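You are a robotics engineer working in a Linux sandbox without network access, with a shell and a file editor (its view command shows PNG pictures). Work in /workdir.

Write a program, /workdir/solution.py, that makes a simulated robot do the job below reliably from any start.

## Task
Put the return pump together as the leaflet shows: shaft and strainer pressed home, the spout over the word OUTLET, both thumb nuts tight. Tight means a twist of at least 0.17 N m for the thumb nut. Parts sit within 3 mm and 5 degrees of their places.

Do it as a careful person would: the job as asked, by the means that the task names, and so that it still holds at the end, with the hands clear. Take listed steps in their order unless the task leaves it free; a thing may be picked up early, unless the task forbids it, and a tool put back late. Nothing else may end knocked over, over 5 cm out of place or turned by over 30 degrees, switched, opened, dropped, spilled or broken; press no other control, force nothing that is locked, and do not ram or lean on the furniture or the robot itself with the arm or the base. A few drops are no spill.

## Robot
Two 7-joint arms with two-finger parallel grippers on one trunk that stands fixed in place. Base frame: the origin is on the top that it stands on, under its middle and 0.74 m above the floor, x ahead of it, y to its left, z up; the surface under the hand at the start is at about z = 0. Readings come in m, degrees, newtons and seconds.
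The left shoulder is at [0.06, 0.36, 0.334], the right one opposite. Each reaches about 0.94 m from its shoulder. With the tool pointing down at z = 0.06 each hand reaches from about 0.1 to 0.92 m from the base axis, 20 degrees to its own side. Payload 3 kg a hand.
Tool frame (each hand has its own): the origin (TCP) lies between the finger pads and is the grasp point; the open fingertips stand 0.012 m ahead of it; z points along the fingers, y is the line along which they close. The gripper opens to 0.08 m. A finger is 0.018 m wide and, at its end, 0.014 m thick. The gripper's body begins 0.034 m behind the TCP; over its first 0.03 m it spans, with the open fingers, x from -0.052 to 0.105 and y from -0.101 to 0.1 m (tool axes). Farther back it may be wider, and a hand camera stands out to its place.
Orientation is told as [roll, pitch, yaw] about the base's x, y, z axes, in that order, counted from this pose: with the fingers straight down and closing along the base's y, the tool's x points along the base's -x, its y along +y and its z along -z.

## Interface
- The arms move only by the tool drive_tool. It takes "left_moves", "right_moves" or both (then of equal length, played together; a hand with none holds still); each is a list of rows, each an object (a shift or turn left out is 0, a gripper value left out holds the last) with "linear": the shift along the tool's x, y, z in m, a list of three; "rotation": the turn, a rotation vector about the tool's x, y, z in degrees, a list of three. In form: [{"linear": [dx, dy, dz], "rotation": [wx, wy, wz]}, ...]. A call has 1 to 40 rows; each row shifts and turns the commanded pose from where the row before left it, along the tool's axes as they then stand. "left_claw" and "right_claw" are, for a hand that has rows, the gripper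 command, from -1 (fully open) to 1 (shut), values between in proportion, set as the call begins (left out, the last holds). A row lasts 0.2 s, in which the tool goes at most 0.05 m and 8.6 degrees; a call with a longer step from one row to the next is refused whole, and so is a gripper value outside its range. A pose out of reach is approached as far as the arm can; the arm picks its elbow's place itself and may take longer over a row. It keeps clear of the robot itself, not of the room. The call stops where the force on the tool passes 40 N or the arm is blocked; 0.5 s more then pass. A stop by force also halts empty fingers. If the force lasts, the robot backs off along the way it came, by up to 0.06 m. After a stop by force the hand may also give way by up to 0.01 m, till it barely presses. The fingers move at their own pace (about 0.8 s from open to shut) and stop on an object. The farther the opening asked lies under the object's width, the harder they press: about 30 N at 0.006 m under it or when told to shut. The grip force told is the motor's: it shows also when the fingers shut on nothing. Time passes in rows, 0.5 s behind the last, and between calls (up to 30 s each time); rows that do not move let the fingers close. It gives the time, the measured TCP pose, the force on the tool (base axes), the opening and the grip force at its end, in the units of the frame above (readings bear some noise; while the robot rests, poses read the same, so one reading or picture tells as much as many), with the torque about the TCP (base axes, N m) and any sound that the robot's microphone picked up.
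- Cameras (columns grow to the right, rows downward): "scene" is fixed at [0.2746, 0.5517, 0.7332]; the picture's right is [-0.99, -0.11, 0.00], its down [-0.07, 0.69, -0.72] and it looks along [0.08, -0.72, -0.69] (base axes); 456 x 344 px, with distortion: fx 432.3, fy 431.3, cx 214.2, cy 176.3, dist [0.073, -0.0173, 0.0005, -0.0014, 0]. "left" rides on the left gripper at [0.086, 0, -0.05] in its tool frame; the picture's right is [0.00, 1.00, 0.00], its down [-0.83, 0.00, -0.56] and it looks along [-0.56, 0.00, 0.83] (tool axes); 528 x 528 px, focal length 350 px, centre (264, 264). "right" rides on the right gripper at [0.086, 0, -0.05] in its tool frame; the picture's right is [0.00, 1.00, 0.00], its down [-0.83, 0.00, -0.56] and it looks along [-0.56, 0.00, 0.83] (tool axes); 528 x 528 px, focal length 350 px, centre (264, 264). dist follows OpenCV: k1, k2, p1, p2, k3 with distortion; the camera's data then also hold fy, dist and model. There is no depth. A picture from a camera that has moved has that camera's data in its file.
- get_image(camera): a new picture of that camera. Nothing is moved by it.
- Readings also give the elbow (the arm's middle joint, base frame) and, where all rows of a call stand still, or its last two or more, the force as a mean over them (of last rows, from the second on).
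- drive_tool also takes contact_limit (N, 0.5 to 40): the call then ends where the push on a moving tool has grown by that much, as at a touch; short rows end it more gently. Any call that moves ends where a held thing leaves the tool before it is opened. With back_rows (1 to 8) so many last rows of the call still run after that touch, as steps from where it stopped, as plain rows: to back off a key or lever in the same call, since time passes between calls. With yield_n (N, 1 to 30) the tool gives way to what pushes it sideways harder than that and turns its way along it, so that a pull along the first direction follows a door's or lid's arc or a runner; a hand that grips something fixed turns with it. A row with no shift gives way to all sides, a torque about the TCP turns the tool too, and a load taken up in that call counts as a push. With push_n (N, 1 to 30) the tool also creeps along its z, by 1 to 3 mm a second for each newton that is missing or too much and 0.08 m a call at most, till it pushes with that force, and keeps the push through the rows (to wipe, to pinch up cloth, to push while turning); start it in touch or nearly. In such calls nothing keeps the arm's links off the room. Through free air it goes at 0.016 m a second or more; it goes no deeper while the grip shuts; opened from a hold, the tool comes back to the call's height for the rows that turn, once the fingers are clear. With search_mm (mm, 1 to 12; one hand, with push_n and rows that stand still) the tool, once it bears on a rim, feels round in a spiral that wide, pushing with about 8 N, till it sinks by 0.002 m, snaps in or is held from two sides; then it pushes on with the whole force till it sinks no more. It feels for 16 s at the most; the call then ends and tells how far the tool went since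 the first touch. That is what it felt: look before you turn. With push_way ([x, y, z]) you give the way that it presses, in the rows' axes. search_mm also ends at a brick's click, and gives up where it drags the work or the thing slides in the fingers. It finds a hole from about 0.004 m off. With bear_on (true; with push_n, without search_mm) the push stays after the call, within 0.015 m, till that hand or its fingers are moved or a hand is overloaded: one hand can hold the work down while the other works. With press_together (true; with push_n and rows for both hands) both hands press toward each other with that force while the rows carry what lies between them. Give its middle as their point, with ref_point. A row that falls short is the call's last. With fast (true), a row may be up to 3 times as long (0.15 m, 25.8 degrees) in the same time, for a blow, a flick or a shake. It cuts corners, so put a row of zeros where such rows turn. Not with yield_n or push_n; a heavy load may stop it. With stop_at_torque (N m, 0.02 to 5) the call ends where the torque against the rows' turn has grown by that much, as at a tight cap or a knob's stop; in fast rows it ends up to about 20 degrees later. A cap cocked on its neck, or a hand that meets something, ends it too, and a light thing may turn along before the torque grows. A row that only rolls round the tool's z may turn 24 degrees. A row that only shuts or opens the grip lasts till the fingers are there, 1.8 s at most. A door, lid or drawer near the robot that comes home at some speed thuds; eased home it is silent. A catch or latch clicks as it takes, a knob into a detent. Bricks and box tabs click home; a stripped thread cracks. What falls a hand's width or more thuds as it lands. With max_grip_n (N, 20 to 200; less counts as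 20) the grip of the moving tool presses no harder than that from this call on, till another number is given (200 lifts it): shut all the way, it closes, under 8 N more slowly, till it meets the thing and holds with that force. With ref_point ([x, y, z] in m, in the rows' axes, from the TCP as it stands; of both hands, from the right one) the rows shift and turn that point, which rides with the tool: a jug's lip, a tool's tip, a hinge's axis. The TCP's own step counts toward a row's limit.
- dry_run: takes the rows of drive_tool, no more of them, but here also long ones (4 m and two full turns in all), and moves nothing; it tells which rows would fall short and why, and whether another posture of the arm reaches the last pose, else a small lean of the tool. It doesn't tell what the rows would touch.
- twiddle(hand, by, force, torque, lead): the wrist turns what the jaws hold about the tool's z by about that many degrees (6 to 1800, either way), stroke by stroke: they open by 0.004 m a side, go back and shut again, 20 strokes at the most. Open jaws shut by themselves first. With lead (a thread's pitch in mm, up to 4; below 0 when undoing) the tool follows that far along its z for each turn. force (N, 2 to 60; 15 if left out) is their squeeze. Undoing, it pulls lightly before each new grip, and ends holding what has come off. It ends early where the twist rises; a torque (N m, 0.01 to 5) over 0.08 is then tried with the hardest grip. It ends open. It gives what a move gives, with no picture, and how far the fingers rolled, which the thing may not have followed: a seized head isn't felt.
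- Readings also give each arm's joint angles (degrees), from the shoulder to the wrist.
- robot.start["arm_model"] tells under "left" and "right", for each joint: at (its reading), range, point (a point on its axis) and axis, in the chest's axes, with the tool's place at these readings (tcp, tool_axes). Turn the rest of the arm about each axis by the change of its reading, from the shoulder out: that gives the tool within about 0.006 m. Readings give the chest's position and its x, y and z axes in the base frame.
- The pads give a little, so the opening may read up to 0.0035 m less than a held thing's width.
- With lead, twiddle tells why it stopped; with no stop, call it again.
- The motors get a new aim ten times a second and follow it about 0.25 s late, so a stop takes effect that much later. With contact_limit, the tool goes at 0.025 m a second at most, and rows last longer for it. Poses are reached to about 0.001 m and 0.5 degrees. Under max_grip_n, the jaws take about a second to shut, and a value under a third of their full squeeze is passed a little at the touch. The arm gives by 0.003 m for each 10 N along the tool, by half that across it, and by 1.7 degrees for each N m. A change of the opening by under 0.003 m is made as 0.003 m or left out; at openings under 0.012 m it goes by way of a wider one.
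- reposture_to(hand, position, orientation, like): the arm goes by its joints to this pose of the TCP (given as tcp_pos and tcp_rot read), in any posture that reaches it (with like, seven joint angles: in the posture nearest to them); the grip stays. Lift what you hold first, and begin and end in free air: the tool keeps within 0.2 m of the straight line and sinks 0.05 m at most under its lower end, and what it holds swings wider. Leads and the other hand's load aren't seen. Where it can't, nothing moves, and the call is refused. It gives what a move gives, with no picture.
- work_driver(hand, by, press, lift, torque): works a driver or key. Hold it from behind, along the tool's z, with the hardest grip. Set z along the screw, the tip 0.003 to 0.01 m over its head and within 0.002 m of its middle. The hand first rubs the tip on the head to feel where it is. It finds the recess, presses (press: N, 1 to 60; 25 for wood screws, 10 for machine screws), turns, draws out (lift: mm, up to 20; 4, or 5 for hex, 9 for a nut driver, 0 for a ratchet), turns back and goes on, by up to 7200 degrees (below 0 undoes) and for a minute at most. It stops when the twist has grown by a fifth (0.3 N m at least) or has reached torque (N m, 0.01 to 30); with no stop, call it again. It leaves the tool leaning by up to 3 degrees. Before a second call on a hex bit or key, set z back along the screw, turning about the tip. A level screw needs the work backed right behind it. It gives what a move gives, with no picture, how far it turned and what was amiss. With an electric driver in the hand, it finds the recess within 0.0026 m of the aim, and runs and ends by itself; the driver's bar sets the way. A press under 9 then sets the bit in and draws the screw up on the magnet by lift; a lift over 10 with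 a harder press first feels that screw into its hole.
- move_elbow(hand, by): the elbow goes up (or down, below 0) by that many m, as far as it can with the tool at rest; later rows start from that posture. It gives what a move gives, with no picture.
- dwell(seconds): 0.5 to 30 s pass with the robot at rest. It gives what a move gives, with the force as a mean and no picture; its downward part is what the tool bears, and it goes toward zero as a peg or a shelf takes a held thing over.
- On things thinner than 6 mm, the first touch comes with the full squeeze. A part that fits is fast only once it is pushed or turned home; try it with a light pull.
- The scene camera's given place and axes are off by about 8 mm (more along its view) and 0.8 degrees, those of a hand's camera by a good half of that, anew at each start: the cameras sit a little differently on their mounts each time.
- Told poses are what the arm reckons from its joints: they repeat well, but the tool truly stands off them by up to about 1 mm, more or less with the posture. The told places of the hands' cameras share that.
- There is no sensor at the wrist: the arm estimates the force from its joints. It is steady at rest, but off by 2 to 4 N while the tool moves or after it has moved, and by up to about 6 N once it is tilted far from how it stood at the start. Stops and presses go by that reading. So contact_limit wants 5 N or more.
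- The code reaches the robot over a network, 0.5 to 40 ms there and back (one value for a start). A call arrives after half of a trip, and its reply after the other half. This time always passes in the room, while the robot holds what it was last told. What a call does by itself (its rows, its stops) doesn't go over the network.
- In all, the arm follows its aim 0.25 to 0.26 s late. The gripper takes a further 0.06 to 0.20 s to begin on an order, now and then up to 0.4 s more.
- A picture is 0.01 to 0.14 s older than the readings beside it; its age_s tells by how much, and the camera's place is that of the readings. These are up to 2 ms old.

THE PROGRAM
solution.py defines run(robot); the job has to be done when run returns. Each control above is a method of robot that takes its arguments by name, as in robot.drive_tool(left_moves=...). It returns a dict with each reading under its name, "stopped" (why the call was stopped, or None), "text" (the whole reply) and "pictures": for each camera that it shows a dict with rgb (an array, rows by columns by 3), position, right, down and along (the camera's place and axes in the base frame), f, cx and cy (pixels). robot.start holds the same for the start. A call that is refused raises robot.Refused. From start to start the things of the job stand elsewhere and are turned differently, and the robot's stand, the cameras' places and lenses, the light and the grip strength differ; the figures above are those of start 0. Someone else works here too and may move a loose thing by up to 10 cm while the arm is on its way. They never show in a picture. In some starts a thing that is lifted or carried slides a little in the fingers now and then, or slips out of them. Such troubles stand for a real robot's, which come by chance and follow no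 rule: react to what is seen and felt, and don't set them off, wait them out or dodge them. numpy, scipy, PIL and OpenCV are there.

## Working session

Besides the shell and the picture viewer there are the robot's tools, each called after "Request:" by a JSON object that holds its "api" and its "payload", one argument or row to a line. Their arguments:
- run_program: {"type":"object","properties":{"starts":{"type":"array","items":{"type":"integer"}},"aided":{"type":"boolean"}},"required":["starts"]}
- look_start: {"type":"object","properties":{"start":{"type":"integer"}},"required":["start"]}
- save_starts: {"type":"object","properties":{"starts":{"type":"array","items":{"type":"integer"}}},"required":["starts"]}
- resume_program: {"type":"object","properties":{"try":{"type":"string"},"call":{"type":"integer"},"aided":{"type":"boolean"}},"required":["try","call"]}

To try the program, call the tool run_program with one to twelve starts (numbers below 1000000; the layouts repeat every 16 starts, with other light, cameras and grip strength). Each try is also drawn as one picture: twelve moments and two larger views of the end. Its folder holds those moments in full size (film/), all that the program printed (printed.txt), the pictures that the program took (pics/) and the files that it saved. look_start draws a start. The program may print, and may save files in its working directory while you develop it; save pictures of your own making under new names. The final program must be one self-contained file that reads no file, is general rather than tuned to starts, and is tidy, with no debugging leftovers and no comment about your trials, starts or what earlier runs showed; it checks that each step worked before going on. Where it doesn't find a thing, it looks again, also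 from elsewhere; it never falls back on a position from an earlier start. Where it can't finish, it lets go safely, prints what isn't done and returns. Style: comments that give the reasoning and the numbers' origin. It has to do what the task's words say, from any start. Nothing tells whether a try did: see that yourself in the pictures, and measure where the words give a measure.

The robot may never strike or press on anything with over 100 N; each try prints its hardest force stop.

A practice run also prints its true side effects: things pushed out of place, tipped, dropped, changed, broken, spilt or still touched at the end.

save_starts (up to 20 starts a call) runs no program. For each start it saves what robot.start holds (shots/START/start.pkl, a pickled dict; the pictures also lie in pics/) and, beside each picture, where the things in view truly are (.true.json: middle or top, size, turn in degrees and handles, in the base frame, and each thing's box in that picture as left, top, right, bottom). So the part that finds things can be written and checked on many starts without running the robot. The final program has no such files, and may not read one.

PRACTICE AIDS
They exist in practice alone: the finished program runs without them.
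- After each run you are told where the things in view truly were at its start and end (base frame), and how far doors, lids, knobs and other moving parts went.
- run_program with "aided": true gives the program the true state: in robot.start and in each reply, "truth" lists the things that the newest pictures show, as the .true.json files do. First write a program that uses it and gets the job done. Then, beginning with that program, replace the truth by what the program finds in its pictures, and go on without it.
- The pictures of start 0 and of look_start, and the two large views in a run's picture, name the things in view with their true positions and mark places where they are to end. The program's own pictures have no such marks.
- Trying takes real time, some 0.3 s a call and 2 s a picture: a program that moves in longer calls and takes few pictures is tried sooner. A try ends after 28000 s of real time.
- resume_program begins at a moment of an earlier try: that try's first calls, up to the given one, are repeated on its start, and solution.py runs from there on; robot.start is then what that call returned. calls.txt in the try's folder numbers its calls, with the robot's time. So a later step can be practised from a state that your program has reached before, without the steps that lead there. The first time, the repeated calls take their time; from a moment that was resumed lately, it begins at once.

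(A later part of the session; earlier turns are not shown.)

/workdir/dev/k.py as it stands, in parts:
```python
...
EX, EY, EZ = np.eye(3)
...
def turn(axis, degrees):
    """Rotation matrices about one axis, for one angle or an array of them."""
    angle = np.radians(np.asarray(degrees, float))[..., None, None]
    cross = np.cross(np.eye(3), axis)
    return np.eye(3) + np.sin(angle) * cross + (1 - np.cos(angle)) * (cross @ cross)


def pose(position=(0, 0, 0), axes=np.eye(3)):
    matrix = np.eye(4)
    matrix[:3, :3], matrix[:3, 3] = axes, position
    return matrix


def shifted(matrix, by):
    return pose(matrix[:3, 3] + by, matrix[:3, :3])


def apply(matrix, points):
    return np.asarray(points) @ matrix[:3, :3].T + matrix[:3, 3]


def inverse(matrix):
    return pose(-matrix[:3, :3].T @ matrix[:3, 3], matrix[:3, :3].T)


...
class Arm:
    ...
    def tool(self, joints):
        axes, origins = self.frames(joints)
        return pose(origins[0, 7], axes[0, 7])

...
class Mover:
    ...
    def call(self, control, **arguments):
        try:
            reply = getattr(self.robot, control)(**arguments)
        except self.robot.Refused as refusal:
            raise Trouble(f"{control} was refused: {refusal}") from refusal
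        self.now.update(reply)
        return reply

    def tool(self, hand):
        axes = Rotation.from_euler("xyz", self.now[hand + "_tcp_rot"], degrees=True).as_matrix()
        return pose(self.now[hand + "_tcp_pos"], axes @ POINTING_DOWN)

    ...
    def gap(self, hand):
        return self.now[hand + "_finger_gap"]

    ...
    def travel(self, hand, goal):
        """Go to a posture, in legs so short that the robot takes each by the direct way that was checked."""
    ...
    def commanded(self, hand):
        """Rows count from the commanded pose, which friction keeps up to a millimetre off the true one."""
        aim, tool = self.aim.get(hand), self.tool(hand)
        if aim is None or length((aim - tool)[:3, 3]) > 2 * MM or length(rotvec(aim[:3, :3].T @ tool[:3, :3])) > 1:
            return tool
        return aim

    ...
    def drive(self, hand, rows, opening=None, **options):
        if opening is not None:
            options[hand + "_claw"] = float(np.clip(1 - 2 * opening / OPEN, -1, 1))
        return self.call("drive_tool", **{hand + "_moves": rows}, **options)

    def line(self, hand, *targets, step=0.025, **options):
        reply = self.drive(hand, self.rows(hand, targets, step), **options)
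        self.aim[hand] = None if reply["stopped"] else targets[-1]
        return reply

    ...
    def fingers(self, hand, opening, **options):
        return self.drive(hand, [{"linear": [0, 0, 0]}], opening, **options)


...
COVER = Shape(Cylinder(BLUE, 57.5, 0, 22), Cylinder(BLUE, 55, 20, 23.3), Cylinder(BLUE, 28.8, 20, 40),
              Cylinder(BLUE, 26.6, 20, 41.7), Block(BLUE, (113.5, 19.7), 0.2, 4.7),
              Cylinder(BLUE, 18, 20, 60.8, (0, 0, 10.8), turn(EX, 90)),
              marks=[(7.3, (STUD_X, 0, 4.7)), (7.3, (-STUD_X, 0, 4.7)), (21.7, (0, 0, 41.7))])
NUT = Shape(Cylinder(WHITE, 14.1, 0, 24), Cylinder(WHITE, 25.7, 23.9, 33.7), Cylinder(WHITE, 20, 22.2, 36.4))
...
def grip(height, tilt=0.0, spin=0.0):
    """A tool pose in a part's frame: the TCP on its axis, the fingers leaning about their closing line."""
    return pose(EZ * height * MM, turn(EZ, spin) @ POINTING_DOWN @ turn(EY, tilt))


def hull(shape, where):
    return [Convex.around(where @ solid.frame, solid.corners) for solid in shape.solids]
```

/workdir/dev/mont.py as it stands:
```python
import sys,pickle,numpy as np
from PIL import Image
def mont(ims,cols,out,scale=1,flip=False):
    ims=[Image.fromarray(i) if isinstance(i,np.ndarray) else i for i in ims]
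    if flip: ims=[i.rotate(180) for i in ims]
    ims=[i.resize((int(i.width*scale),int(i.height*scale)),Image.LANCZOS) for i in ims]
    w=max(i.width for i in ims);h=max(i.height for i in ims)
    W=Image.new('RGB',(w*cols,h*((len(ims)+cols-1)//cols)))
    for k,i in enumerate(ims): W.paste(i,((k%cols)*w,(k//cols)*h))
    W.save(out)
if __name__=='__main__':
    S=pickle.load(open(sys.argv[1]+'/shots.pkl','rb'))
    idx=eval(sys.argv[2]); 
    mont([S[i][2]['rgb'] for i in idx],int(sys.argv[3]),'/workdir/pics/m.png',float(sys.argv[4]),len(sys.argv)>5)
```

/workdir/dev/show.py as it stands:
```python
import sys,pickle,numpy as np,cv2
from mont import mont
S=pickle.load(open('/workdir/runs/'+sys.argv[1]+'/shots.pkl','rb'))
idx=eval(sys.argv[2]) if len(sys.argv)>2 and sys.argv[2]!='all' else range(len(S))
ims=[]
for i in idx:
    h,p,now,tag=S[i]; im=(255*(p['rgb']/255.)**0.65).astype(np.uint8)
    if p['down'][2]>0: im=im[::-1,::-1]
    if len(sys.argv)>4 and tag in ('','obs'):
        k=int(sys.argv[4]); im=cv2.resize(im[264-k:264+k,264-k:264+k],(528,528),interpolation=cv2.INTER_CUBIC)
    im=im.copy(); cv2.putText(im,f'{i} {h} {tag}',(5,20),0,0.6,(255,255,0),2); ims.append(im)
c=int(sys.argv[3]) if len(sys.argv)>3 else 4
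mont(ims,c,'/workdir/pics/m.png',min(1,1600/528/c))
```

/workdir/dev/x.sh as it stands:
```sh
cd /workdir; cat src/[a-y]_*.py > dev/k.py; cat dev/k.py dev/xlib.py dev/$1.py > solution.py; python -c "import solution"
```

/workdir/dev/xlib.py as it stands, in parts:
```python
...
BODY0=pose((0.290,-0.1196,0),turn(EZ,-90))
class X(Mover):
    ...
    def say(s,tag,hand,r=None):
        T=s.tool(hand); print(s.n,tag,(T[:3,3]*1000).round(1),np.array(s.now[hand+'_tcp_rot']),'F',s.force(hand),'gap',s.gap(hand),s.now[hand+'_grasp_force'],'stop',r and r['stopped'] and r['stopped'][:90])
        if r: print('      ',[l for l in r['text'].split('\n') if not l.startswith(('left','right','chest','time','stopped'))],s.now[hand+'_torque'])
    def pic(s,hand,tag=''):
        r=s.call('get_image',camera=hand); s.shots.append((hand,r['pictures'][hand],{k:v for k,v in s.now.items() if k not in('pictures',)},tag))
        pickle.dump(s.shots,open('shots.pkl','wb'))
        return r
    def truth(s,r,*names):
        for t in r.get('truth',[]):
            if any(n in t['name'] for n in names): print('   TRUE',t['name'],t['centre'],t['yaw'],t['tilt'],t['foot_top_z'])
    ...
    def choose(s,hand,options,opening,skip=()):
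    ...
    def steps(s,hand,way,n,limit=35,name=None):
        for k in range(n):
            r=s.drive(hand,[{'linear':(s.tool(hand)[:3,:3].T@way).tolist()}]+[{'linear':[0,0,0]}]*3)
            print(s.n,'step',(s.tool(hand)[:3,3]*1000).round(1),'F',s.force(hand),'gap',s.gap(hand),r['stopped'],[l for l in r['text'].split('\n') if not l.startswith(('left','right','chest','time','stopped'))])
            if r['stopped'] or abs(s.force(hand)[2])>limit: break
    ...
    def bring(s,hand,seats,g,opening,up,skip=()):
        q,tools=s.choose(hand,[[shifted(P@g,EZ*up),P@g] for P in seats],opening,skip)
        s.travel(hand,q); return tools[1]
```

View /workdir/pics/m.png

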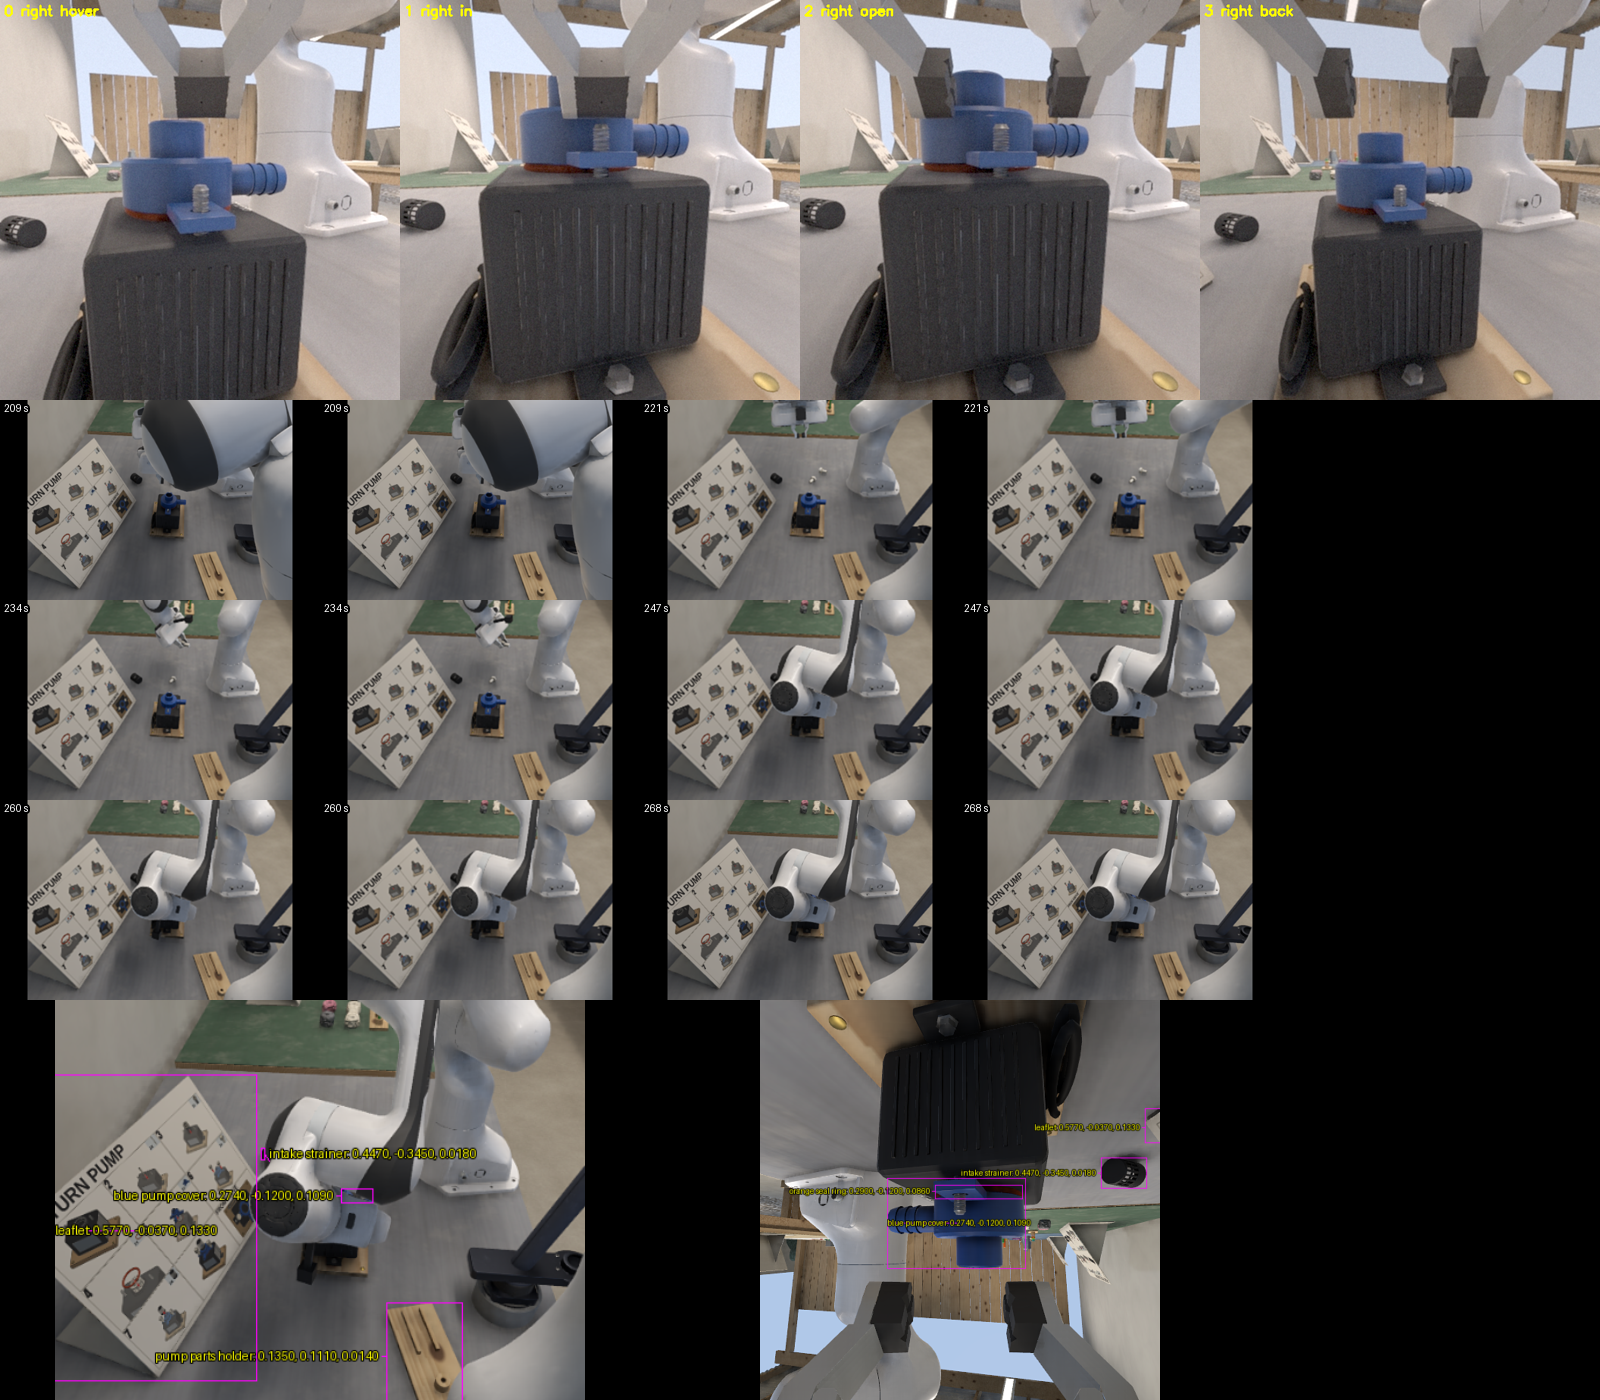

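```bash
cd /workdir; cat > dev/x3.py <<'E'
def run(robot):
    m=X(robot); W,O='right','left'
    m.say('start',W); m.truth(m.pic(W,'start'),'nut')
    for k in range(3): m.say('dwell',W,m.call('dwell',seconds=1)); 
    m.truth(m.pic(W,'dwell'),'nut')
    for k in range(6): r=m.line(W,shifted(m.commanded(W),-EZ*0.012)); m.say('down',W,r); m.truth(m.pic(W,'down'),'nut')
    m.truth(m.call('get_image',camera='scene'),'nut')
E
bash dev/x.sh x3
```

```text
(no output)
```

Request:
{"api": "resume_program", "payload": {
  "try": "022_start0",
  "call": 186,
  "aided": true
}}

```text
start 0: the program ran to its end; ended at 252 s after 18 calls; force stops 0; side effects: none; picture: runs/024_start0/film.png
truly, at the start (base frame, m): impeller middle [0.296, 0.044, 0.033], turned -42.0 degrees; orange seal ring middle [0.145, 0.077, 0.021], turned -74.0 degrees; blue pump cover middle [0.142, -0.193, 0.021], turned 61.0 degrees; ceramic shaft middle [0.119, 0.166, 0.051], turned -74.0 degrees; thumb nut middle [0.285, -0.353, 0.013], turned 62.0 degrees; thumb nut middle [0.237, -0.427, 0.013], turned 158.0 degrees; intake strainer middle [0.447, -0.345, 0.018], turned 138.0 degrees; leaflet middle [0.577, -0.037, 0.133], turned -106.0 degrees
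truly, at the end (base frame, m): orange seal ring middle [0.29, -0.12, 0.086], turned -179.0 degrees; blue pump cover middle [0.274, -0.12, 0.109], turned -90.0 degrees; intake strainer middle [0.447, -0.345, 0.018], turned 138.0 degrees; pump parts holder middle [0.135, 0.111, 0.014], turned -74.0 degrees; leaflet middle [0.577, -0.037, 0.133], turned -106.0 degrees
0 start [291.4 -70.5 224.3] [   0.2  -45.  -105.2] F [-0.5  0.6 -0.4] gap 0.0 17.4 stop None
   TRUE thumb nut [0.266, -0.323, 0.011] 155.0 77 [-0.008, 0.029]
   TRUE thumb nut [0.306, -0.42, 0.011] 55.0 78 [-0.01, 0.032]
2 dwell [291.4 -70.5 224.3] [   0.2  -45.  -105.2] F [-0.6  0.6 -0.4] gap 0.0 17.4 stop None
       [] [-0.24, 0.01, 0.14]
3 dwell [291.3 -70.5 224.3] [   0.2  -45.  -105.2] F [-0.6  0.6 -0.4] gap 0.0 17.5 stop None
       [] [-0.23, 0.02, 0.14]
4 dwell [291.4 -70.5 224.3] [   0.2  -45.  -105.2] F [-0.7  0.7 -0.4] gap 0.0 18.1 stop None
       [] [-0.25, 0.01, 0.13]
   TRUE thumb nut [0.266, -0.323, 0.011] 155.0 77 [-0.008, 0.029]
   TRUE thumb nut [0.306, -0.42, 0.011] 55.0 78 [-0.01, 0.032]
6 down [291.4 -70.3 211.7] [   0.2  -45.1 -105.1] F [0.4 0.3 1.1] gap 0.0 17.3 stop None
       [] [0.0, 0.08, 0.16]
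   TRUE thumb nut [0.266, -0.323, 0.011] 155.0 77 [-0.008, 0.029]
   TRUE thumb nut [0.306, -0.42, 0.011] 55.0 78 [-0.01, 0.032]
8 down [290.8 -70.9 200.7] [   0.3  -45.  -105.2] F [ 1.8  1.  -0.5] gap 0.0 17.5 stop None
       [] [-0.21, 0.17, -0.07]
   TRUE thumb nut [0.266, -0.323, 0.011] 155.0 77 [-0.008, 0.029]
   TRUE thumb nut [0.306, -0.42, 0.011] 55.0 78 [-0.01, 0.032]
10 down [290.7 -70.6 188.1] [   0.2  -45.  -105.2] F [0.9 1.  1.5] gap 0.0 17.5 stop None
       [] [-0.26, 0.12, -0.05]
   TRUE thumb nut [0.266, -0.323, 0.011] 155.0 77 [-0.008, 0.029]
   TRUE thumb nut [0.306, -0.42, 0.011] 55.0 78 [-0.01, 0.032]
12 down [291.1 -70.  176.3] [   0.2  -45.  -105.2] F [ 0.  -0.6  0. ] gap 0.0 17.6 stop None
       [] [0.11, 0.0, 0.06]
   TRUE thumb nut [0.266, -0.323, 0.011] 155.0 77 [-0.008, 0.029]
   TRUE thumb nut [0.306, -0.42, 0.011] 55.0 78 [-0.01, 0.032]
14 down [291.2 -70.1 163.8] [   0.2  -45.  -105.2] F [-1.3  1.3 -1.8] gap 0.0 17.4 stop None
       [] [-0.3, 0.09, 0.24]
   TRUE thumb nut [0.266, -0.323, 0.011] 155.0 77 [-0.008, 0.029]
   TRUE thumb nut [0.306, -0.42, 0.011] 55.0 78 [-0.01, 0.032]
16 down [291.2 -70.9 151.7] [   0.2  -45.  -105.1] F [0.4 0.4 1.3] gap 0.0 17.8 stop None
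       [] [0.04, 0.19, -0.02]
   TRUE thumb nut [0.266, -0.323, 0.011] 155.0 77 [-0.008, 0.029]
   TRUE thumb nut [0.306, -0.42, 0.011] 55.0 78 [-0.01, 0.032]
```

```bash
cd /workdir
cat > dev/x3.py <<'E'
def run(robot):
    m=X(robot); W,O='right','left'
    m.obstacles['cover']=hull(COVER,BODY0@pose((0,0,0.088)))
    m.say('start',W); m.truth(m.pic(W,'start'),'nut')
    g=grip(29,-45,180)@pose((0,0,-0.005)); m.load[W]=apply(inverse(g),NUT.corners[::9])
    old=m.call
    def call(c,**a):
        r=old(c,**a)
        if c=='reposture_to': m.say('leg',W,r); m.truth(m.pic(W,'leg'),'nut')
        return r
    m.call=call
    T=m.bring(W,[BODY0@pose((-0.046,0,0.1015),turn(EZ,a)) for a in range(0,360,15)],g,0.034,0.09)
    m.say('hover',W,m.line(W,shifted(T,EZ*0.006))); m.truth(m.pic(W,'hover'),'nut')
    if m.gap(W)<0.01: return
    m.steps(W,-EZ*0.0015,22,8); m.truth(m.pic(W,'in'),'nut')
    m.say('open',W,m.fingers(W,0.034)); m.truth(m.pic(W,'open'),'nut'); m.line(W,m.tool(W)@pose((0,0,-0.04))); m.truth(m.pic(W,'back'),'nut')
E
bash dev/x.sh x3
```

```text
(no output)
```

Request:
{"api": "resume_program", "payload": {
  "try": "022_start0",
  "call": 181,
  "aided": true
}}

```text
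start 0: the program ran to its end; ended at 245 s after 13 calls; force stops 0; side effects: none; picture: runs/025_start0/film.png
truly, at the start (base frame, m): impeller middle [0.296, 0.044, 0.033], turned -42.0 degrees; orange seal ring middle [0.145, 0.077, 0.021], turned -74.0 degrees; blue pump cover middle [0.142, -0.193, 0.021], turned 61.0 degrees; ceramic shaft middle [0.119, 0.166, 0.051], turned -74.0 degrees; thumb nut middle [0.285, -0.353, 0.013], turned 62.0 degrees; thumb nut middle [0.237, -0.427, 0.013], turned 158.0 degrees; intake strainer middle [0.447, -0.345, 0.018], turned 138.0 degrees; leaflet middle [0.577, -0.037, 0.133], turned -106.0 degrees
truly, at the end (base frame, m): impeller middle [0.29, -0.12, 0.076], turned -103.0 degrees; orange seal ring middle [0.29, -0.12, 0.086], turned -179.0 degrees; blue pump cover middle [0.274, -0.12, 0.109], turned -90.0 degrees; ceramic shaft middle [0.29, -0.12, 0.071], turned 0.0 degrees; intake strainer middle [0.447, -0.345, 0.018], turned 138.0 degrees; pump parts holder middle [0.135, 0.111, 0.014], turned -74.0 degrees; leaflet middle [0.577, -0.037, 0.133], turned -106.0 degrees
0 start [ 250.  -432.6  157. ] [  0.  45. -22.] F [-1.   0.4 -0.1] gap 0.0 17.1 stop None
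   TRUE thumb nut [0.285, -0.353, 0.013] 62.0 90 [0.0, 0.025]
   TRUE thumb nut [0.218, -0.456, 0.012] 8.0 75 [-0.01, 0.034]
choose 0.8865752210828043 [  33.9896    6.0183   24.3649  128.7602  -13.5532   89.8997 -190.2372]
2 leg [ 361.3 -415.3  211.8] [24.8 24.6 40.7] F [-0.3  0.   1.1] gap 0.0 17.4 stop None
       [] [-0.07, 0.02, -0.16]
   TRUE thumb nut [0.285, -0.353, 0.013] 62.0 90 [0.0, 0.025]
   TRUE thumb nut [0.217, -0.451, 0.011] 10.0 78 [-0.01, 0.032]
4 leg [ 454.9 -351.8  285.2] [23.9  3.9 92.9] F [1.  0.7 1.9] gap 0.0 17.4 stop None
       [] [0.04, 0.24, -0.06]
   TRUE thumb nut [0.285, -0.353, 0.013] 62.0 90 [0.0, 0.025]
   TRUE thumb nut [0.217, -0.451, 0.011] 10.0 78 [-0.01, 0.032]
6 leg [ 512.8 -255.5  375.1] [ 13.6  -5.3 148.4] F [0.9 0.9 1.6] gap 0.0 18.0 stop None
       [] [-0.06, 0.12, 0.01]
   TRUE thumb nut [0.285, -0.353, 0.013] 62.0 90 [0.0, 0.025]
   TRUE thumb nut [0.217, -0.451, 0.011] 10.0 78 [-0.01, 0.032]
8 leg [ 524.7 -143.7  474.1] [   7.3   -3.1 -154.8] F [ 1.3  1.  -0.8] gap 0.0 17.5 stop None
       [] [-0.11, 0.23, -0.07]
   TRUE thumb nut [0.285, -0.353, 0.013] 62.0 90 [0.0, 0.025]
   TRUE thumb nut [0.217, -0.451, 0.011] 10.0 78 [-0.01, 0.032]
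10 leg [291.5 -70.  224.4] [   0.2  -44.9 -105.1] F [-0.6  0.5 -0.5] gap 0.0 17.9 stop None
       [] [-0.29, 0.02, 0.33]
   TRUE thumb nut [0.285, -0.353, 0.013] 62.0 90 [0.0, 0.025]
   TRUE thumb nut [0.217, -0.451, 0.011] 10.0 78 [-0.01, 0.032]
12 hover [291.3 -69.9 140.6] [   0.2  -45.  -105.1] F [0.6 0.3 0.3] gap 0.0 17.4 stop None
       [] [-0.14, 0.13, -0.09]
```

```bash
cd /workdir; sed -i "s/    m.say('start',W); m.truth(m.pic(W,'start'),'nut')/    m.say('start',W); T=m.tool(W); m.say('lift',W,m.line(W,shifted(T,EZ*0.12),step=0.01)); m.truth(m.pic(W,'start'),'nut')/" dev/x3.py; bash dev/x.sh x3
```

```text
(no output)
```

Request:
{"api": "resume_program", "payload": {
  "try": "022_start0",
  "call": 179,
  "aided": true
}}

```text
start 0: the program ran to its end; ended at 256 s after 26 calls; force stops 0; side effects: none; picture: runs/026_start0/film.png
truly, at the start (base frame, m): impeller middle [0.296, 0.044, 0.033], turned -42.0 degrees; orange seal ring middle [0.145, 0.077, 0.021], turned -74.0 degrees; blue pump cover middle [0.142, -0.193, 0.021], turned 61.0 degrees; ceramic shaft middle [0.119, 0.166, 0.051], turned -74.0 degrees; thumb nut middle [0.285, -0.353, 0.013], turned 62.0 degrees; thumb nut middle [0.237, -0.427, 0.013], turned 158.0 degrees; intake strainer middle [0.447, -0.345, 0.018], turned 138.0 degrees; leaflet middle [0.577, -0.037, 0.133], turned -106.0 degrees
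truly, at the end (base frame, m): impeller middle [0.29, -0.12, 0.076], turned -103.0 degrees; orange seal ring middle [0.29, -0.12, 0.086], turned -179.0 degrees; blue pump cover middle [0.274, -0.12, 0.109], turned -90.0 degrees; ceramic shaft middle [0.29, -0.12, 0.071], turned 0.0 degrees; thumb nut middle [0.29, -0.074, 0.117], turned 82.0 degrees; intake strainer middle [0.447, -0.345, 0.018], turned 138.0 degrees; pump parts holder middle [0.135, 0.111, 0.014], turned -74.0 degrees; leaflet middle [0.577, -0.037, 0.133], turned -106.0 degrees
.] F [ 1.  -0.4  2.3] gap 0.0239 29.9 stop None
       [] [-0.06, -0.02, -0.38]
   TRUE thumb nut [0.285, -0.353, 0.013] 62.0 90 [0.0, 0.025]
   TRUE thumb nut [0.237, -0.428, 0.132] 172.0 90 [0.119, 0.144]
choose 0.8865752210828043 [  33.9896    6.0183   24.3649  128.7602  -13.5532   89.8997 -190.2372]
3 leg [ 366.2 -415.5  191.4] [24.8 25.  40.7] F [ 1.4  1.  -0.5] gap 0.0239 30.1 stop None
       [] [-0.05, 0.3, -0.01]
   TRUE thumb nut [0.285, -0.353, 0.013] 62.0 90 [0.0, 0.025]
   TRUE thumb nut [0.354, -0.419, 0.184] -101.0 74 [0.163, 0.205]
5 leg [ 462.3 -351.6  268.3] [24.   3.4 92.9] F [ 1.  -0.2  0.7] gap 0.0239 29.8 stop None
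       [] [0.01, -0.06, -0.19]
   TRUE thumb nut [0.285, -0.353, 0.013] 62.0 90 [0.0, 0.025]
   TRUE thumb nut [0.458, -0.36, 0.257] -64.0 53 [0.232, 0.282]
7 leg [ 520.4 -254.6  363.2] [ 13.4  -5.5 148.2] F [ 1.9  0.6 -0.1] gap 0.0235 29.9 stop None
       [] [-0.11, 0.25, 0.1]
   TRUE thumb nut [0.285, -0.353, 0.013] 62.0 90 [0.0, 0.025]
   TRUE thumb nut [0.524, -0.261, 0.35] -12.0 42 [0.325, 0.374]
9 leg [ 530.1 -142.4  468.8] [   7.4   -2.7 -154.9] F [-0.5  0.  -0.4] gap 0.0235 30.4 stop None
       [] [-0.03, -0.04, 0.04]
   TRUE thumb nut [0.285, -0.353, 0.013] 62.0 90 [0.0, 0.025]
   TRUE thumb nut [0.537, -0.141, 0.455] 41.0 44 [0.431, 0.479]
11 leg [290.4 -70.6 223.7] [   0.   -44.9 -105. ] F [1.5 0.5 1.2] gap 0.0235 30.6 stop None
       [] [0.07, 0.12, 0.03]
   TRUE thumb nut [0.285, -0.353, 0.013] 62.0 90 [0.0, 0.025]
   TRUE thumb nut [0.289, -0.075, 0.209] 82.0 1 [0.19, 0.227]
13 hover [291.2 -70.6 141.4] [   0.  -45. -105.] F [-0.2  1.2 -0.8] gap 0.0235 30.2 stop None
       [] [-0.38, 0.06, 0.1]
   TRUE thumb nut [0.29, -0.075, 0.127] 82.0 1 [0.108, 0.145]
15 step [291.2 -70.6 139.6] F [ 0.3  2.4 -0.1] gap 0.0235 None []
16 step [291.2 -70.5 138.1] F [ 1.8  2.3 -0.5] gap 0.0235 None []
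17 step [291.2 -70.3 136.4] F [ 0.9  1.6 -0.5] gap 0.0235 None []
18 step [291.4 -70.4 134.4] F [ 1.9  1.9 -0.4] gap 0.0235 None []
19 step [291.5 -70.3 133.5] F [1.6 0.6 0.1] gap 0.0235 None []
20 step [290.9 -69.6 132. ] F [-0.5  3.1  3.1] gap 0.0235 None []
21 step [290.9 -69.5 132. ] F [-0.3  0.2  8.3] gap 0.0235 None []
   TRUE thumb nut [0.29, -0.074, 0.117] 82.0 0 [0.099, 0.135]
23 open [290.8 -69.6 131.9] [   0.  -45. -105.] F [1.5 1.4 0.6] gap 0.0336 0.0 stop None
       [] [-0.35, 0.18, -0.16]
   TRUE thumb nut [0.29, -0.074, 0.117] 82.0 0 [0.099, 0.135]
   TRUE thumb nut [0.29, -0.074, 0.117] 82.0 0 [0.099, 0.135]
```

```bash
cd /workdir
cat > dev/x3.py <<'E'
def run(robot):
    m=X(robot); W,O='right','left'
    m.obstacles['cover']=hull(COVER,BODY0@pose((0,0,0.088)))
    m.line(W,shifted(m.tool(W),EZ*0.06))
    N=BODY0@pose((-0.046,0,0.099))
    q,tools=m.choose(W,[[shifted(N@grip(32,0,sp),EZ*0.06),N@grip(32,0,sp)] for sp in (0,180)],0.036)
    m.travel(W,q); m.line(W,tools[0],opening=0.036); m.truth(m.pic(W,'pre'),'nut')
    m.say('down',W,m.line(W,tools[1],step=0.005)); m.truth(m.pic(W,'down'),'nut')
    for by in (180,720,1800,1800):
        r=m.call('twiddle',hand=W,by=by,force=15,torque=0.25,lead=1.0); m.say('twiddle',W,r); print([l for l in r['text'].split('\n') if l.startswith('right') and ('turn' in l or 'roll' in l)], r['time']); m.truth(m.pic(W,'tw'),'nut','cover')
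E
bash dev/x.sh x3
```

```text
(no output)
```

Request:
{"api": "resume_program", "payload": {
  "try": "026_start0",
  "call": 205,
  "aided": true
}}

```text
start 0: the program ran to its end; ended at 450 s after 15 calls; force stops 0; side effects: none; picture: runs/027_start0/film.png
truly, at the start (base frame, m): impeller middle [0.296, 0.044, 0.033], turned -42.0 degrees; orange seal ring middle [0.145, 0.077, 0.021], turned -74.0 degrees; blue pump cover middle [0.142, -0.193, 0.021], turned 61.0 degrees; ceramic shaft middle [0.119, 0.166, 0.051], turned -74.0 degrees; thumb nut middle [0.285, -0.353, 0.013], turned 62.0 degrees; thumb nut middle [0.237, -0.427, 0.013], turned 158.0 degrees; intake strainer middle [0.447, -0.345, 0.018], turned 138.0 degrees; leaflet middle [0.577, -0.037, 0.133], turned -106.0 degrees
truly, at the end (base frame, m): orange seal ring middle [0.289, -0.12, 0.086], turned -180.0 degrees; blue pump cover middle [0.274, -0.121, 0.109], turned -89.0 degrees; thumb nut middle [0.29, -0.074, 0.111], turned 71.0 degrees; intake strainer middle [0.447, -0.345, 0.018], turned 138.0 degrees; pump parts holder middle [0.135, 0.111, 0.014], turned -74.0 degrees; leaflet middle [0.577, -0.037, 0.133], turned -106.0 degrees
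choose 1.5909740911452972 [ 114.1917  -39.176   -69.0826  157.3274  -49.3348   51.0701 -183.3797]
   TRUE thumb nut [0.285, -0.353, 0.013] 62.0 90 [0.0, 0.025]
   TRUE thumb nut [0.29, -0.074, 0.117] 89.0 0 [0.099, 0.135]
6 down [290.5 -73.2 131.4] [  0.2  -0.2 -90.2] F [-0.8 -1.2  0. ] gap 0.0342 0.1 stop None
       [] [0.07, -0.14, 0.11]
   TRUE thumb nut [0.285, -0.353, 0.013] 62.0 90 [0.0, 0.025]
   TRUE thumb nut [0.29, -0.074, 0.117] 89.0 0 [0.099, 0.135]
8 twiddle [289.9 -75.8 131.4] [ 0.  -0.1 90.2] F [0.3 0.1 0. ] gap 0.0382 0.2 stop None
       ['fingers rolled: 180.0', 'strokes: 2'] [0.17, -0.1, 0.01]
[] 273.9
   TRUE blue pump cover [0.274, -0.12, 0.109] -90.0 0 [0.088, 0.13]
   TRUE thumb nut [0.285, -0.353, 0.013] 62.0 90 [0.0, 0.025]
   TRUE thumb nut [0.29, -0.074, 0.117] -91.0 0 [0.098, 0.135]
10 twiddle [289.5 -74.4 130.5] [ 0.1 -0.2 89.5] F [0.1 1.4 0.5] gap 0.0382 0.2 stop None
       ['fingers rolled: 720.0', 'strokes: 6'] [-0.16, -0.14, 0.05]
[] 323.5
   TRUE blue pump cover [0.275, -0.121, 0.109] -90.0 1 [0.087, 0.131]
   TRUE thumb nut [0.285, -0.353, 0.013] 62.0 90 [0.0, 0.025]
   TRUE thumb nut [0.29, -0.074, 0.115] -91.0 0 [0.096, 0.133]
12 twiddle [286.9 -70.  131.4] [  0.2   0.  -49.6] F [-0.3  0.2  1.5] gap 0.0586 0.1 stop None
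       ['fingers rolled: 871.0', 'strokes: 7'] [0.09, 0.03, 0.12]
[] 389.9
   TRUE blue pump cover [0.273, -0.121, 0.109] -90.0 1 [0.088, 0.131]
   TRUE thumb nut [0.285, -0.353, 0.013] 62.0 90 [0.0, 0.025]
   TRUE thumb nut [0.29, -0.074, 0.112] 116.0 0 [0.094, 0.131]
14 twiddle [289.5 -74.1 130.5] [  0.7   0.2 -89.1] F [2.1 0.2 0. ] gap 0.0567 0.1 stop None
       ['fingers rolled: 400.0', 'strokes: 6'] [0.06, 0.25, 0.06]
[] 450.1
   TRUE blue pump cover [0.274, -0.121, 0.109] -89.0 1 [0.088, 0.131]
   TRUE thumb nut [0.285, -0.353, 0.013] 62.0 90 [0.0, 0.025]
   TRUE thumb nut [0.29, -0.074, 0.111] 71.0 0 [0.093, 0.129]
```

```bash
cd /workdir; python dev/show.py 027_start0 all 3; tail -16 runs/027_start0/calls.txt | tr '\n' ';'; python - <<'E'
import pickle
S=pickle.load(open('/workdir/runs/027_start0/shots.pkl','rb'))
print(S[4][2]['text']); print(S[4][2].keys())
E
```

```text
205 256.3 s get_image;206 257.4 s drive_tool;207 259.4 s reposture_to;208 261.4 s reposture_to;209 262.1 s drive_tool;210 262.1 s get_image;211 265.3 s drive_tool;212 265.3 s get_image;213 273.9 s twiddle;214 273.9 s get_image;215 323.5 s twiddle;216 323.5 s get_image;217 389.9 s twiddle;218 389.9 s get_image;219 450.1 s twiddle;220 450.1 s get_image;taken
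dict_keys(['stopped', 'text', 'time', 'left_tcp_pos', 'left_tcp_rot', 'left_force', 'left_torque', 'left_finger_gap', 'left_grasp_force', 'left_joint angles', 'left_elbow', 'right_tcp_pos', 'right_tcp_rot', 'right_force', 'right_torque', 'right_finger_gap', 'right_grasp_force', 'right_joint angles', 'right_elbow', 'chest position', 'chest axes', 'arm_model', 'taken', 'truth', "right joints allow a turn about the tool's z of", 'left_mean force', 'right_mean force', 'fingers rolled', 'strokes'])
```

View /workdir/pics/m.png

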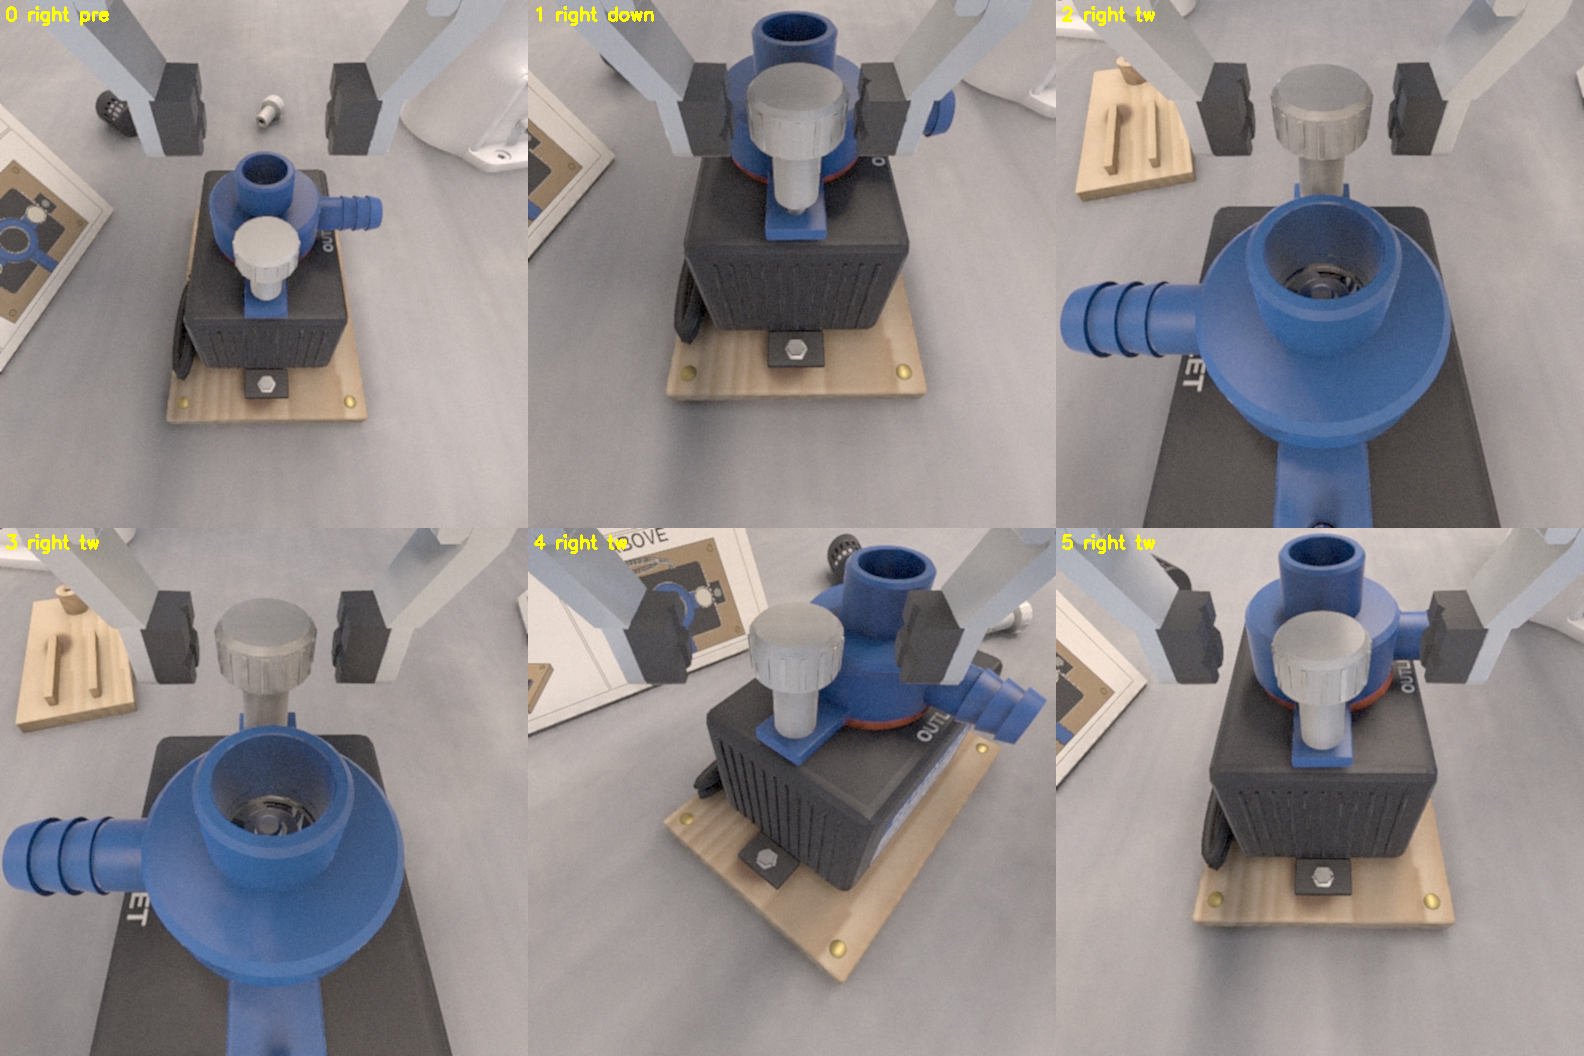

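```bash
cd /workdir
cat > dev/x3.py <<'E'
def run(robot):
    m=X(robot); W,O='right','left'
    N=BODY0@pose((-0.046,0,0.099)); z=0.099
    at=lambda a:shifted(N@grip(31,0,0),EZ*(z-0.099))@pose(axes=turn(EZ,a))
    print(at(0),m.tool(W))
    if (at(0)[:3,0]@m.tool(W)[:3,0])<0: N=N@pose(axes=turn(EZ,180))
    Z=[{'linear':[0,0,0]}]
    for k in range(17):
        m.drive(W,Z*3,0.034); m.line(W,at(-52))
        m.drive(W,Z*4+[{'rotation':[0,0,104/5]}]*5,0); m.aim[W]=at(52); z-=0.104/360
    m.say('strokes',W); m.truth(m.pic(W,'s'),'nut','cover')
    for k in range(9):
        m.drive(W,Z*3,0.034); m.line(W,at(-52)); t=m.now['time']
        r=m.call('twiddle',hand=W,by=100,force=15,torque=0.25,lead=1.0); m.say('twiddle',W,r); print(r['time']-t); m.truth(m.pic(W,'tw'),'nut'); z-=0.1/360
E
bash dev/x.sh x3
```

```text
(no output)
```

Request:
{"api": "resume_program", "payload": {
  "try": "027_start0",
  "call": 212,
  "aided": true
}}

```text
start 0: the program ran to its end; ended at 577 s after 88 calls; force stops 2, the hardest at 54 N; side effects: rp volute is still touched; picture: runs/028_start0/film.png
truly, at the start (base frame, m): impeller middle [0.296, 0.044, 0.033], turned -42.0 degrees; orange seal ring middle [0.145, 0.077, 0.021], turned -74.0 degrees; blue pump cover middle [0.142, -0.193, 0.021], turned 61.0 degrees; ceramic shaft middle [0.119, 0.166, 0.051], turned -74.0 degrees; thumb nut middle [0.285, -0.353, 0.013], turned 62.0 degrees; thumb nut middle [0.237, -0.427, 0.013], turned 158.0 degrees; intake strainer middle [0.447, -0.345, 0.018], turned 138.0 degrees; leaflet middle [0.577, -0.037, 0.133], turned -106.0 degrees
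truly, at the end (base frame, m): orange seal ring middle [0.289, -0.121, 0.086], turned 179.0 degrees; blue pump cover middle [0.274, -0.12, 0.11], turned -89.0 degrees; thumb nut middle [0.29, -0.074, 0.111], turned -9.0 degrees; intake strainer middle [0.447, -0.345, 0.018], turned 138.0 degrees; pump parts holder middle [0.135, 0.111, 0.014], turned -74.0 degrees; leaflet middle [0.577, -0.037, 0.133], turned -106.0 degrees
 hardest at 43 N', 'fingers rolled: 100.0', 'strokes: 2'] [-0.16, 0.0, -0.09]
6.900000000000034
   TRUE thumb nut [0.29, -0.074, 0.114] -131.0 0 [0.095, 0.132]
59 twiddle [289.3 -72.8 125.3] [  -0.2    0.4 -172.1] F [1.4 3.2 1.7] gap 0.0389 0.0 stop None
       ['stops so far: 1, the hardest at 43 N', 'fingers rolled: 100.0', 'strokes: 3'] [-0.12, 0.1, 0.15]
16.100000000000023
   TRUE thumb nut [0.29, -0.074, 0.113] 105.0 0 [0.095, 0.131]
63 twiddle [290.1 -73.8 125.7] [   0.2   -0.2 -147.2] F [ 0.3  1.  -0.2] gap 0.0382 0.0 stop None
       ['stops so far: 1, the hardest at 43 N', 'fingers rolled: 100.0', 'strokes: 2'] [-0.14, 0.07, -0.03]
7.699999999999989
   TRUE thumb nut [0.29, -0.074, 0.113] 5.0 0 [0.095, 0.131]
67 twiddle [289.9 -73.5 125. ] [   0.     0.3 -175.7] F [0.7 3.7 0.8] gap 0.038 0.1 stop None
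       ['stops so far: 1, the hardest at 43 N', 'fingers rolled: 100.0', 'strokes: 3'] [-0.06, 0.04, -0.06]
16.099999999999966
   TRUE thumb nut [0.29, -0.074, 0.113] -131.0 0 [0.094, 0.131]
71 twiddle [289.  -73.4 125.2] [  -0.3    0.6 -172.7] F [1.  4.6 0.5] gap 0.0382 0.1 stop None
       ['stops so far: 1, the hardest at 43 N', 'fingers rolled: 100.0', 'strokes: 3'] [-0.34, -0.05, 0.06]
15.899999999999977
   TRUE thumb nut [0.29, -0.074, 0.112] 112.0 0 [0.094, 0.13]
75 twiddle [289.2 -73.1 124.7] [  -0.1    0.4 -175.6] F [0.  3.5 0.4] gap 0.0382 0.1 stop None
       ['stops so far: 1, the hardest at 43 N', 'fingers rolled: 100.0', 'strokes: 3'] [-0.07, 0.0, -0.01]
15.699999999999989
   TRUE thumb nut [0.29, -0.074, 0.112] -12.0 0 [0.094, 0.13]
79 twiddle [289.9 -73.6 124.8] [   0.     0.6 -173.6] F [-0.6  3.9  1.1] gap 0.0374 0.1 stop None
       ['stops so far: 1, the hardest at 43 N', 'fingers rolled: 100.0', 'strokes: 3'] [-0.06, 0.13, 0.02]
16.099999999999966
   TRUE thumb nut [0.29, -0.074, 0.112] -130.0 0 [0.093, 0.13]
83 twiddle [290.1 -72.9 124.5] [  0.9   0.4 161.2] F [1.5 1.3 0. ] gap 0.0296 0.1 stop the force on the tool passed its limit at 54 N (the readings are from after the stop); the
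       ['stops so far: 2, the hardest at 54 N', 'fingers rolled: 63.0', 'strokes: 3'] [-0.1, 0.11, 0.0]
25.0
   TRUE thumb nut [0.29, -0.074, 0.111] 115.0 0 [0.093, 0.13]
87 twiddle [289.1 -72.6 125. ] [   0.1    0.8 -173.2] F [ 3.4  4.9 -0.2] gap 0.037 0.0 stop None
       ['stops so far: 2, the hardest at 54 N', 'fingers rolled: 100.0', 'strokes: 3'] [0.12, 0.38, 0.13]
16.100000000000023
   TRUE thumb nut [0.29, -0.074, 0.111] -9.0 0 [0.093, 0.129]
```

```bash
cd /workdir; head -14 runs/028_start0/printed.txt | cut -c1-250; python dev/show.py 028_start0 "[0,1,2,8]" 4; tail -45 runs/028_start0/calls.txt | tr '\n' ';'; python - <<'E'
import pickle
S=pickle.load(open('/workdir/runs/028_start0/shots.pkl','rb'))
for s in S: print(s[2]['right_joint angles'])
print(S[0][2]['arm_model']['right']['range'])
E
```

```text
[[-0.      1.      0.      0.29  ]
 [ 1.      0.      0.     -0.0736]
 [ 0.      0.     -1.      0.13  ]
 [ 0.      0.      0.      1.    ]] [[ 0.0035  1.      0.0035  0.2906]
 [ 1.     -0.0035 -0.0035 -0.0734]
 [-0.0035  0.0035 -1.      0.1313]
 [ 0.      0.      0.      1.    ]]
51 strokes [292.5 -72.1 126.4] [   0.2    0.5 -150.5] F [26.7  7.5  0. ] gap 0.0235 29.6 stop None
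   TRUE blue pump cover [0.274, -0.12, 0.109] -90.0 0 [0.088, 0.13]
   TRUE thumb nut [0.29, -0.074, 0.114] -106.0 0 [0.095, 0.132]
55 twiddle [293.8 -71.3 125.2] [  -0.1   -0.7 -146.4] F [0.7 1.5 1.7] gap 0.0378 0.0 stop None
       ['stops so far: 1, the hardest at 43 N', 'fingers rolled: 100.0', 'strokes: 2'] [-0.16, 0.0, -0.09]
6.900000000000034
   TRUE thumb nut [0.29, -0.074, 0.114] -131.0 0 [0.095, 0.132]
256 376.4 s drive_tool;257 379.1 s drive_tool;258 380.8 s drive_tool;259 384.3 s drive_tool;260 386.9 s drive_tool;261 388.6 s drive_tool;262 392.2 s drive_tool;263 394.7 s drive_tool;264 394.7 s get_image;265 396.4 s drive_tool;266 399.9 s drive_tool;267 406.8 s twiddle;268 406.8 s get_image;269 407.9 s drive_tool;270 411.2 s drive_tool;271 427.3 s twiddle;272 427.3 s get_image;273 428.6 s drive_tool;274 432.7 s drive_tool;275 440.4 s twiddle;276 440.4 s get_image;277 441.8 s drive_tool;278 445.1 s drive_tool;279 461.2 s twiddle;280 461.2 s get_image;281 462.8 s drive_tool;282 467.0 s drive_tool;283 482.9 s twiddle;284 482.9 s get_image;285 484.2 s drive_tool;286 488.1 s drive_tool;287 503.8 s twiddle;288 503.8 s get_image;289 505.1 s drive_tool;290 509.3 s drive_tool;291 525.4 s twiddle;292 525.4 s get_image;293 526.5 s drive_tool;294 530.5 s drive_tool;295 555.5 s twiddle;296 555.5 s get_image;297 556.6 s drive_tool;298 561.3 s drive_tool;299 577.4 s twiddle;300 577.4 s get_image;[129.7, -80.5, -90.3, 154.4, -86.7, 81.4, -105.6]
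[130.3, -55.4, -91.0, 154.4, -73.4, 59.0, -114.0]
[129.4, -50.8, -90.3, 156.0, -72.3, 54.4, -88.2]
[129.5, -54.2, -90.3, 155.5, -73.5, 58.0, -112.7]
[129.5, -48.7, -90.3, 156.0, -71.0, 52.9, -85.3]
[129.4, -57.5, -90.5, 155.7, -76.4, 60.3, -85.8]
[129.6, -51.8, -90.4, 155.9, -73.0, 55.4, -84.3]
[129.5, -51.1, -90.4, 156.0, -72.8, 54.9, -86.4]
[130.4, -69.3, -90.6, 154.4, -81.1, 72.1, -58.0]
[129.7, -50.8, -90.3, 155.9, -72.8, 54.8, -86.5]
[[-164.0, 164.0], [-99.0, 99.0], [-164.0, 164.0], [6.0, 174.0], [-164.0, 164.0], [-33.0, 179.0], [-209.0, 119.0]]
```

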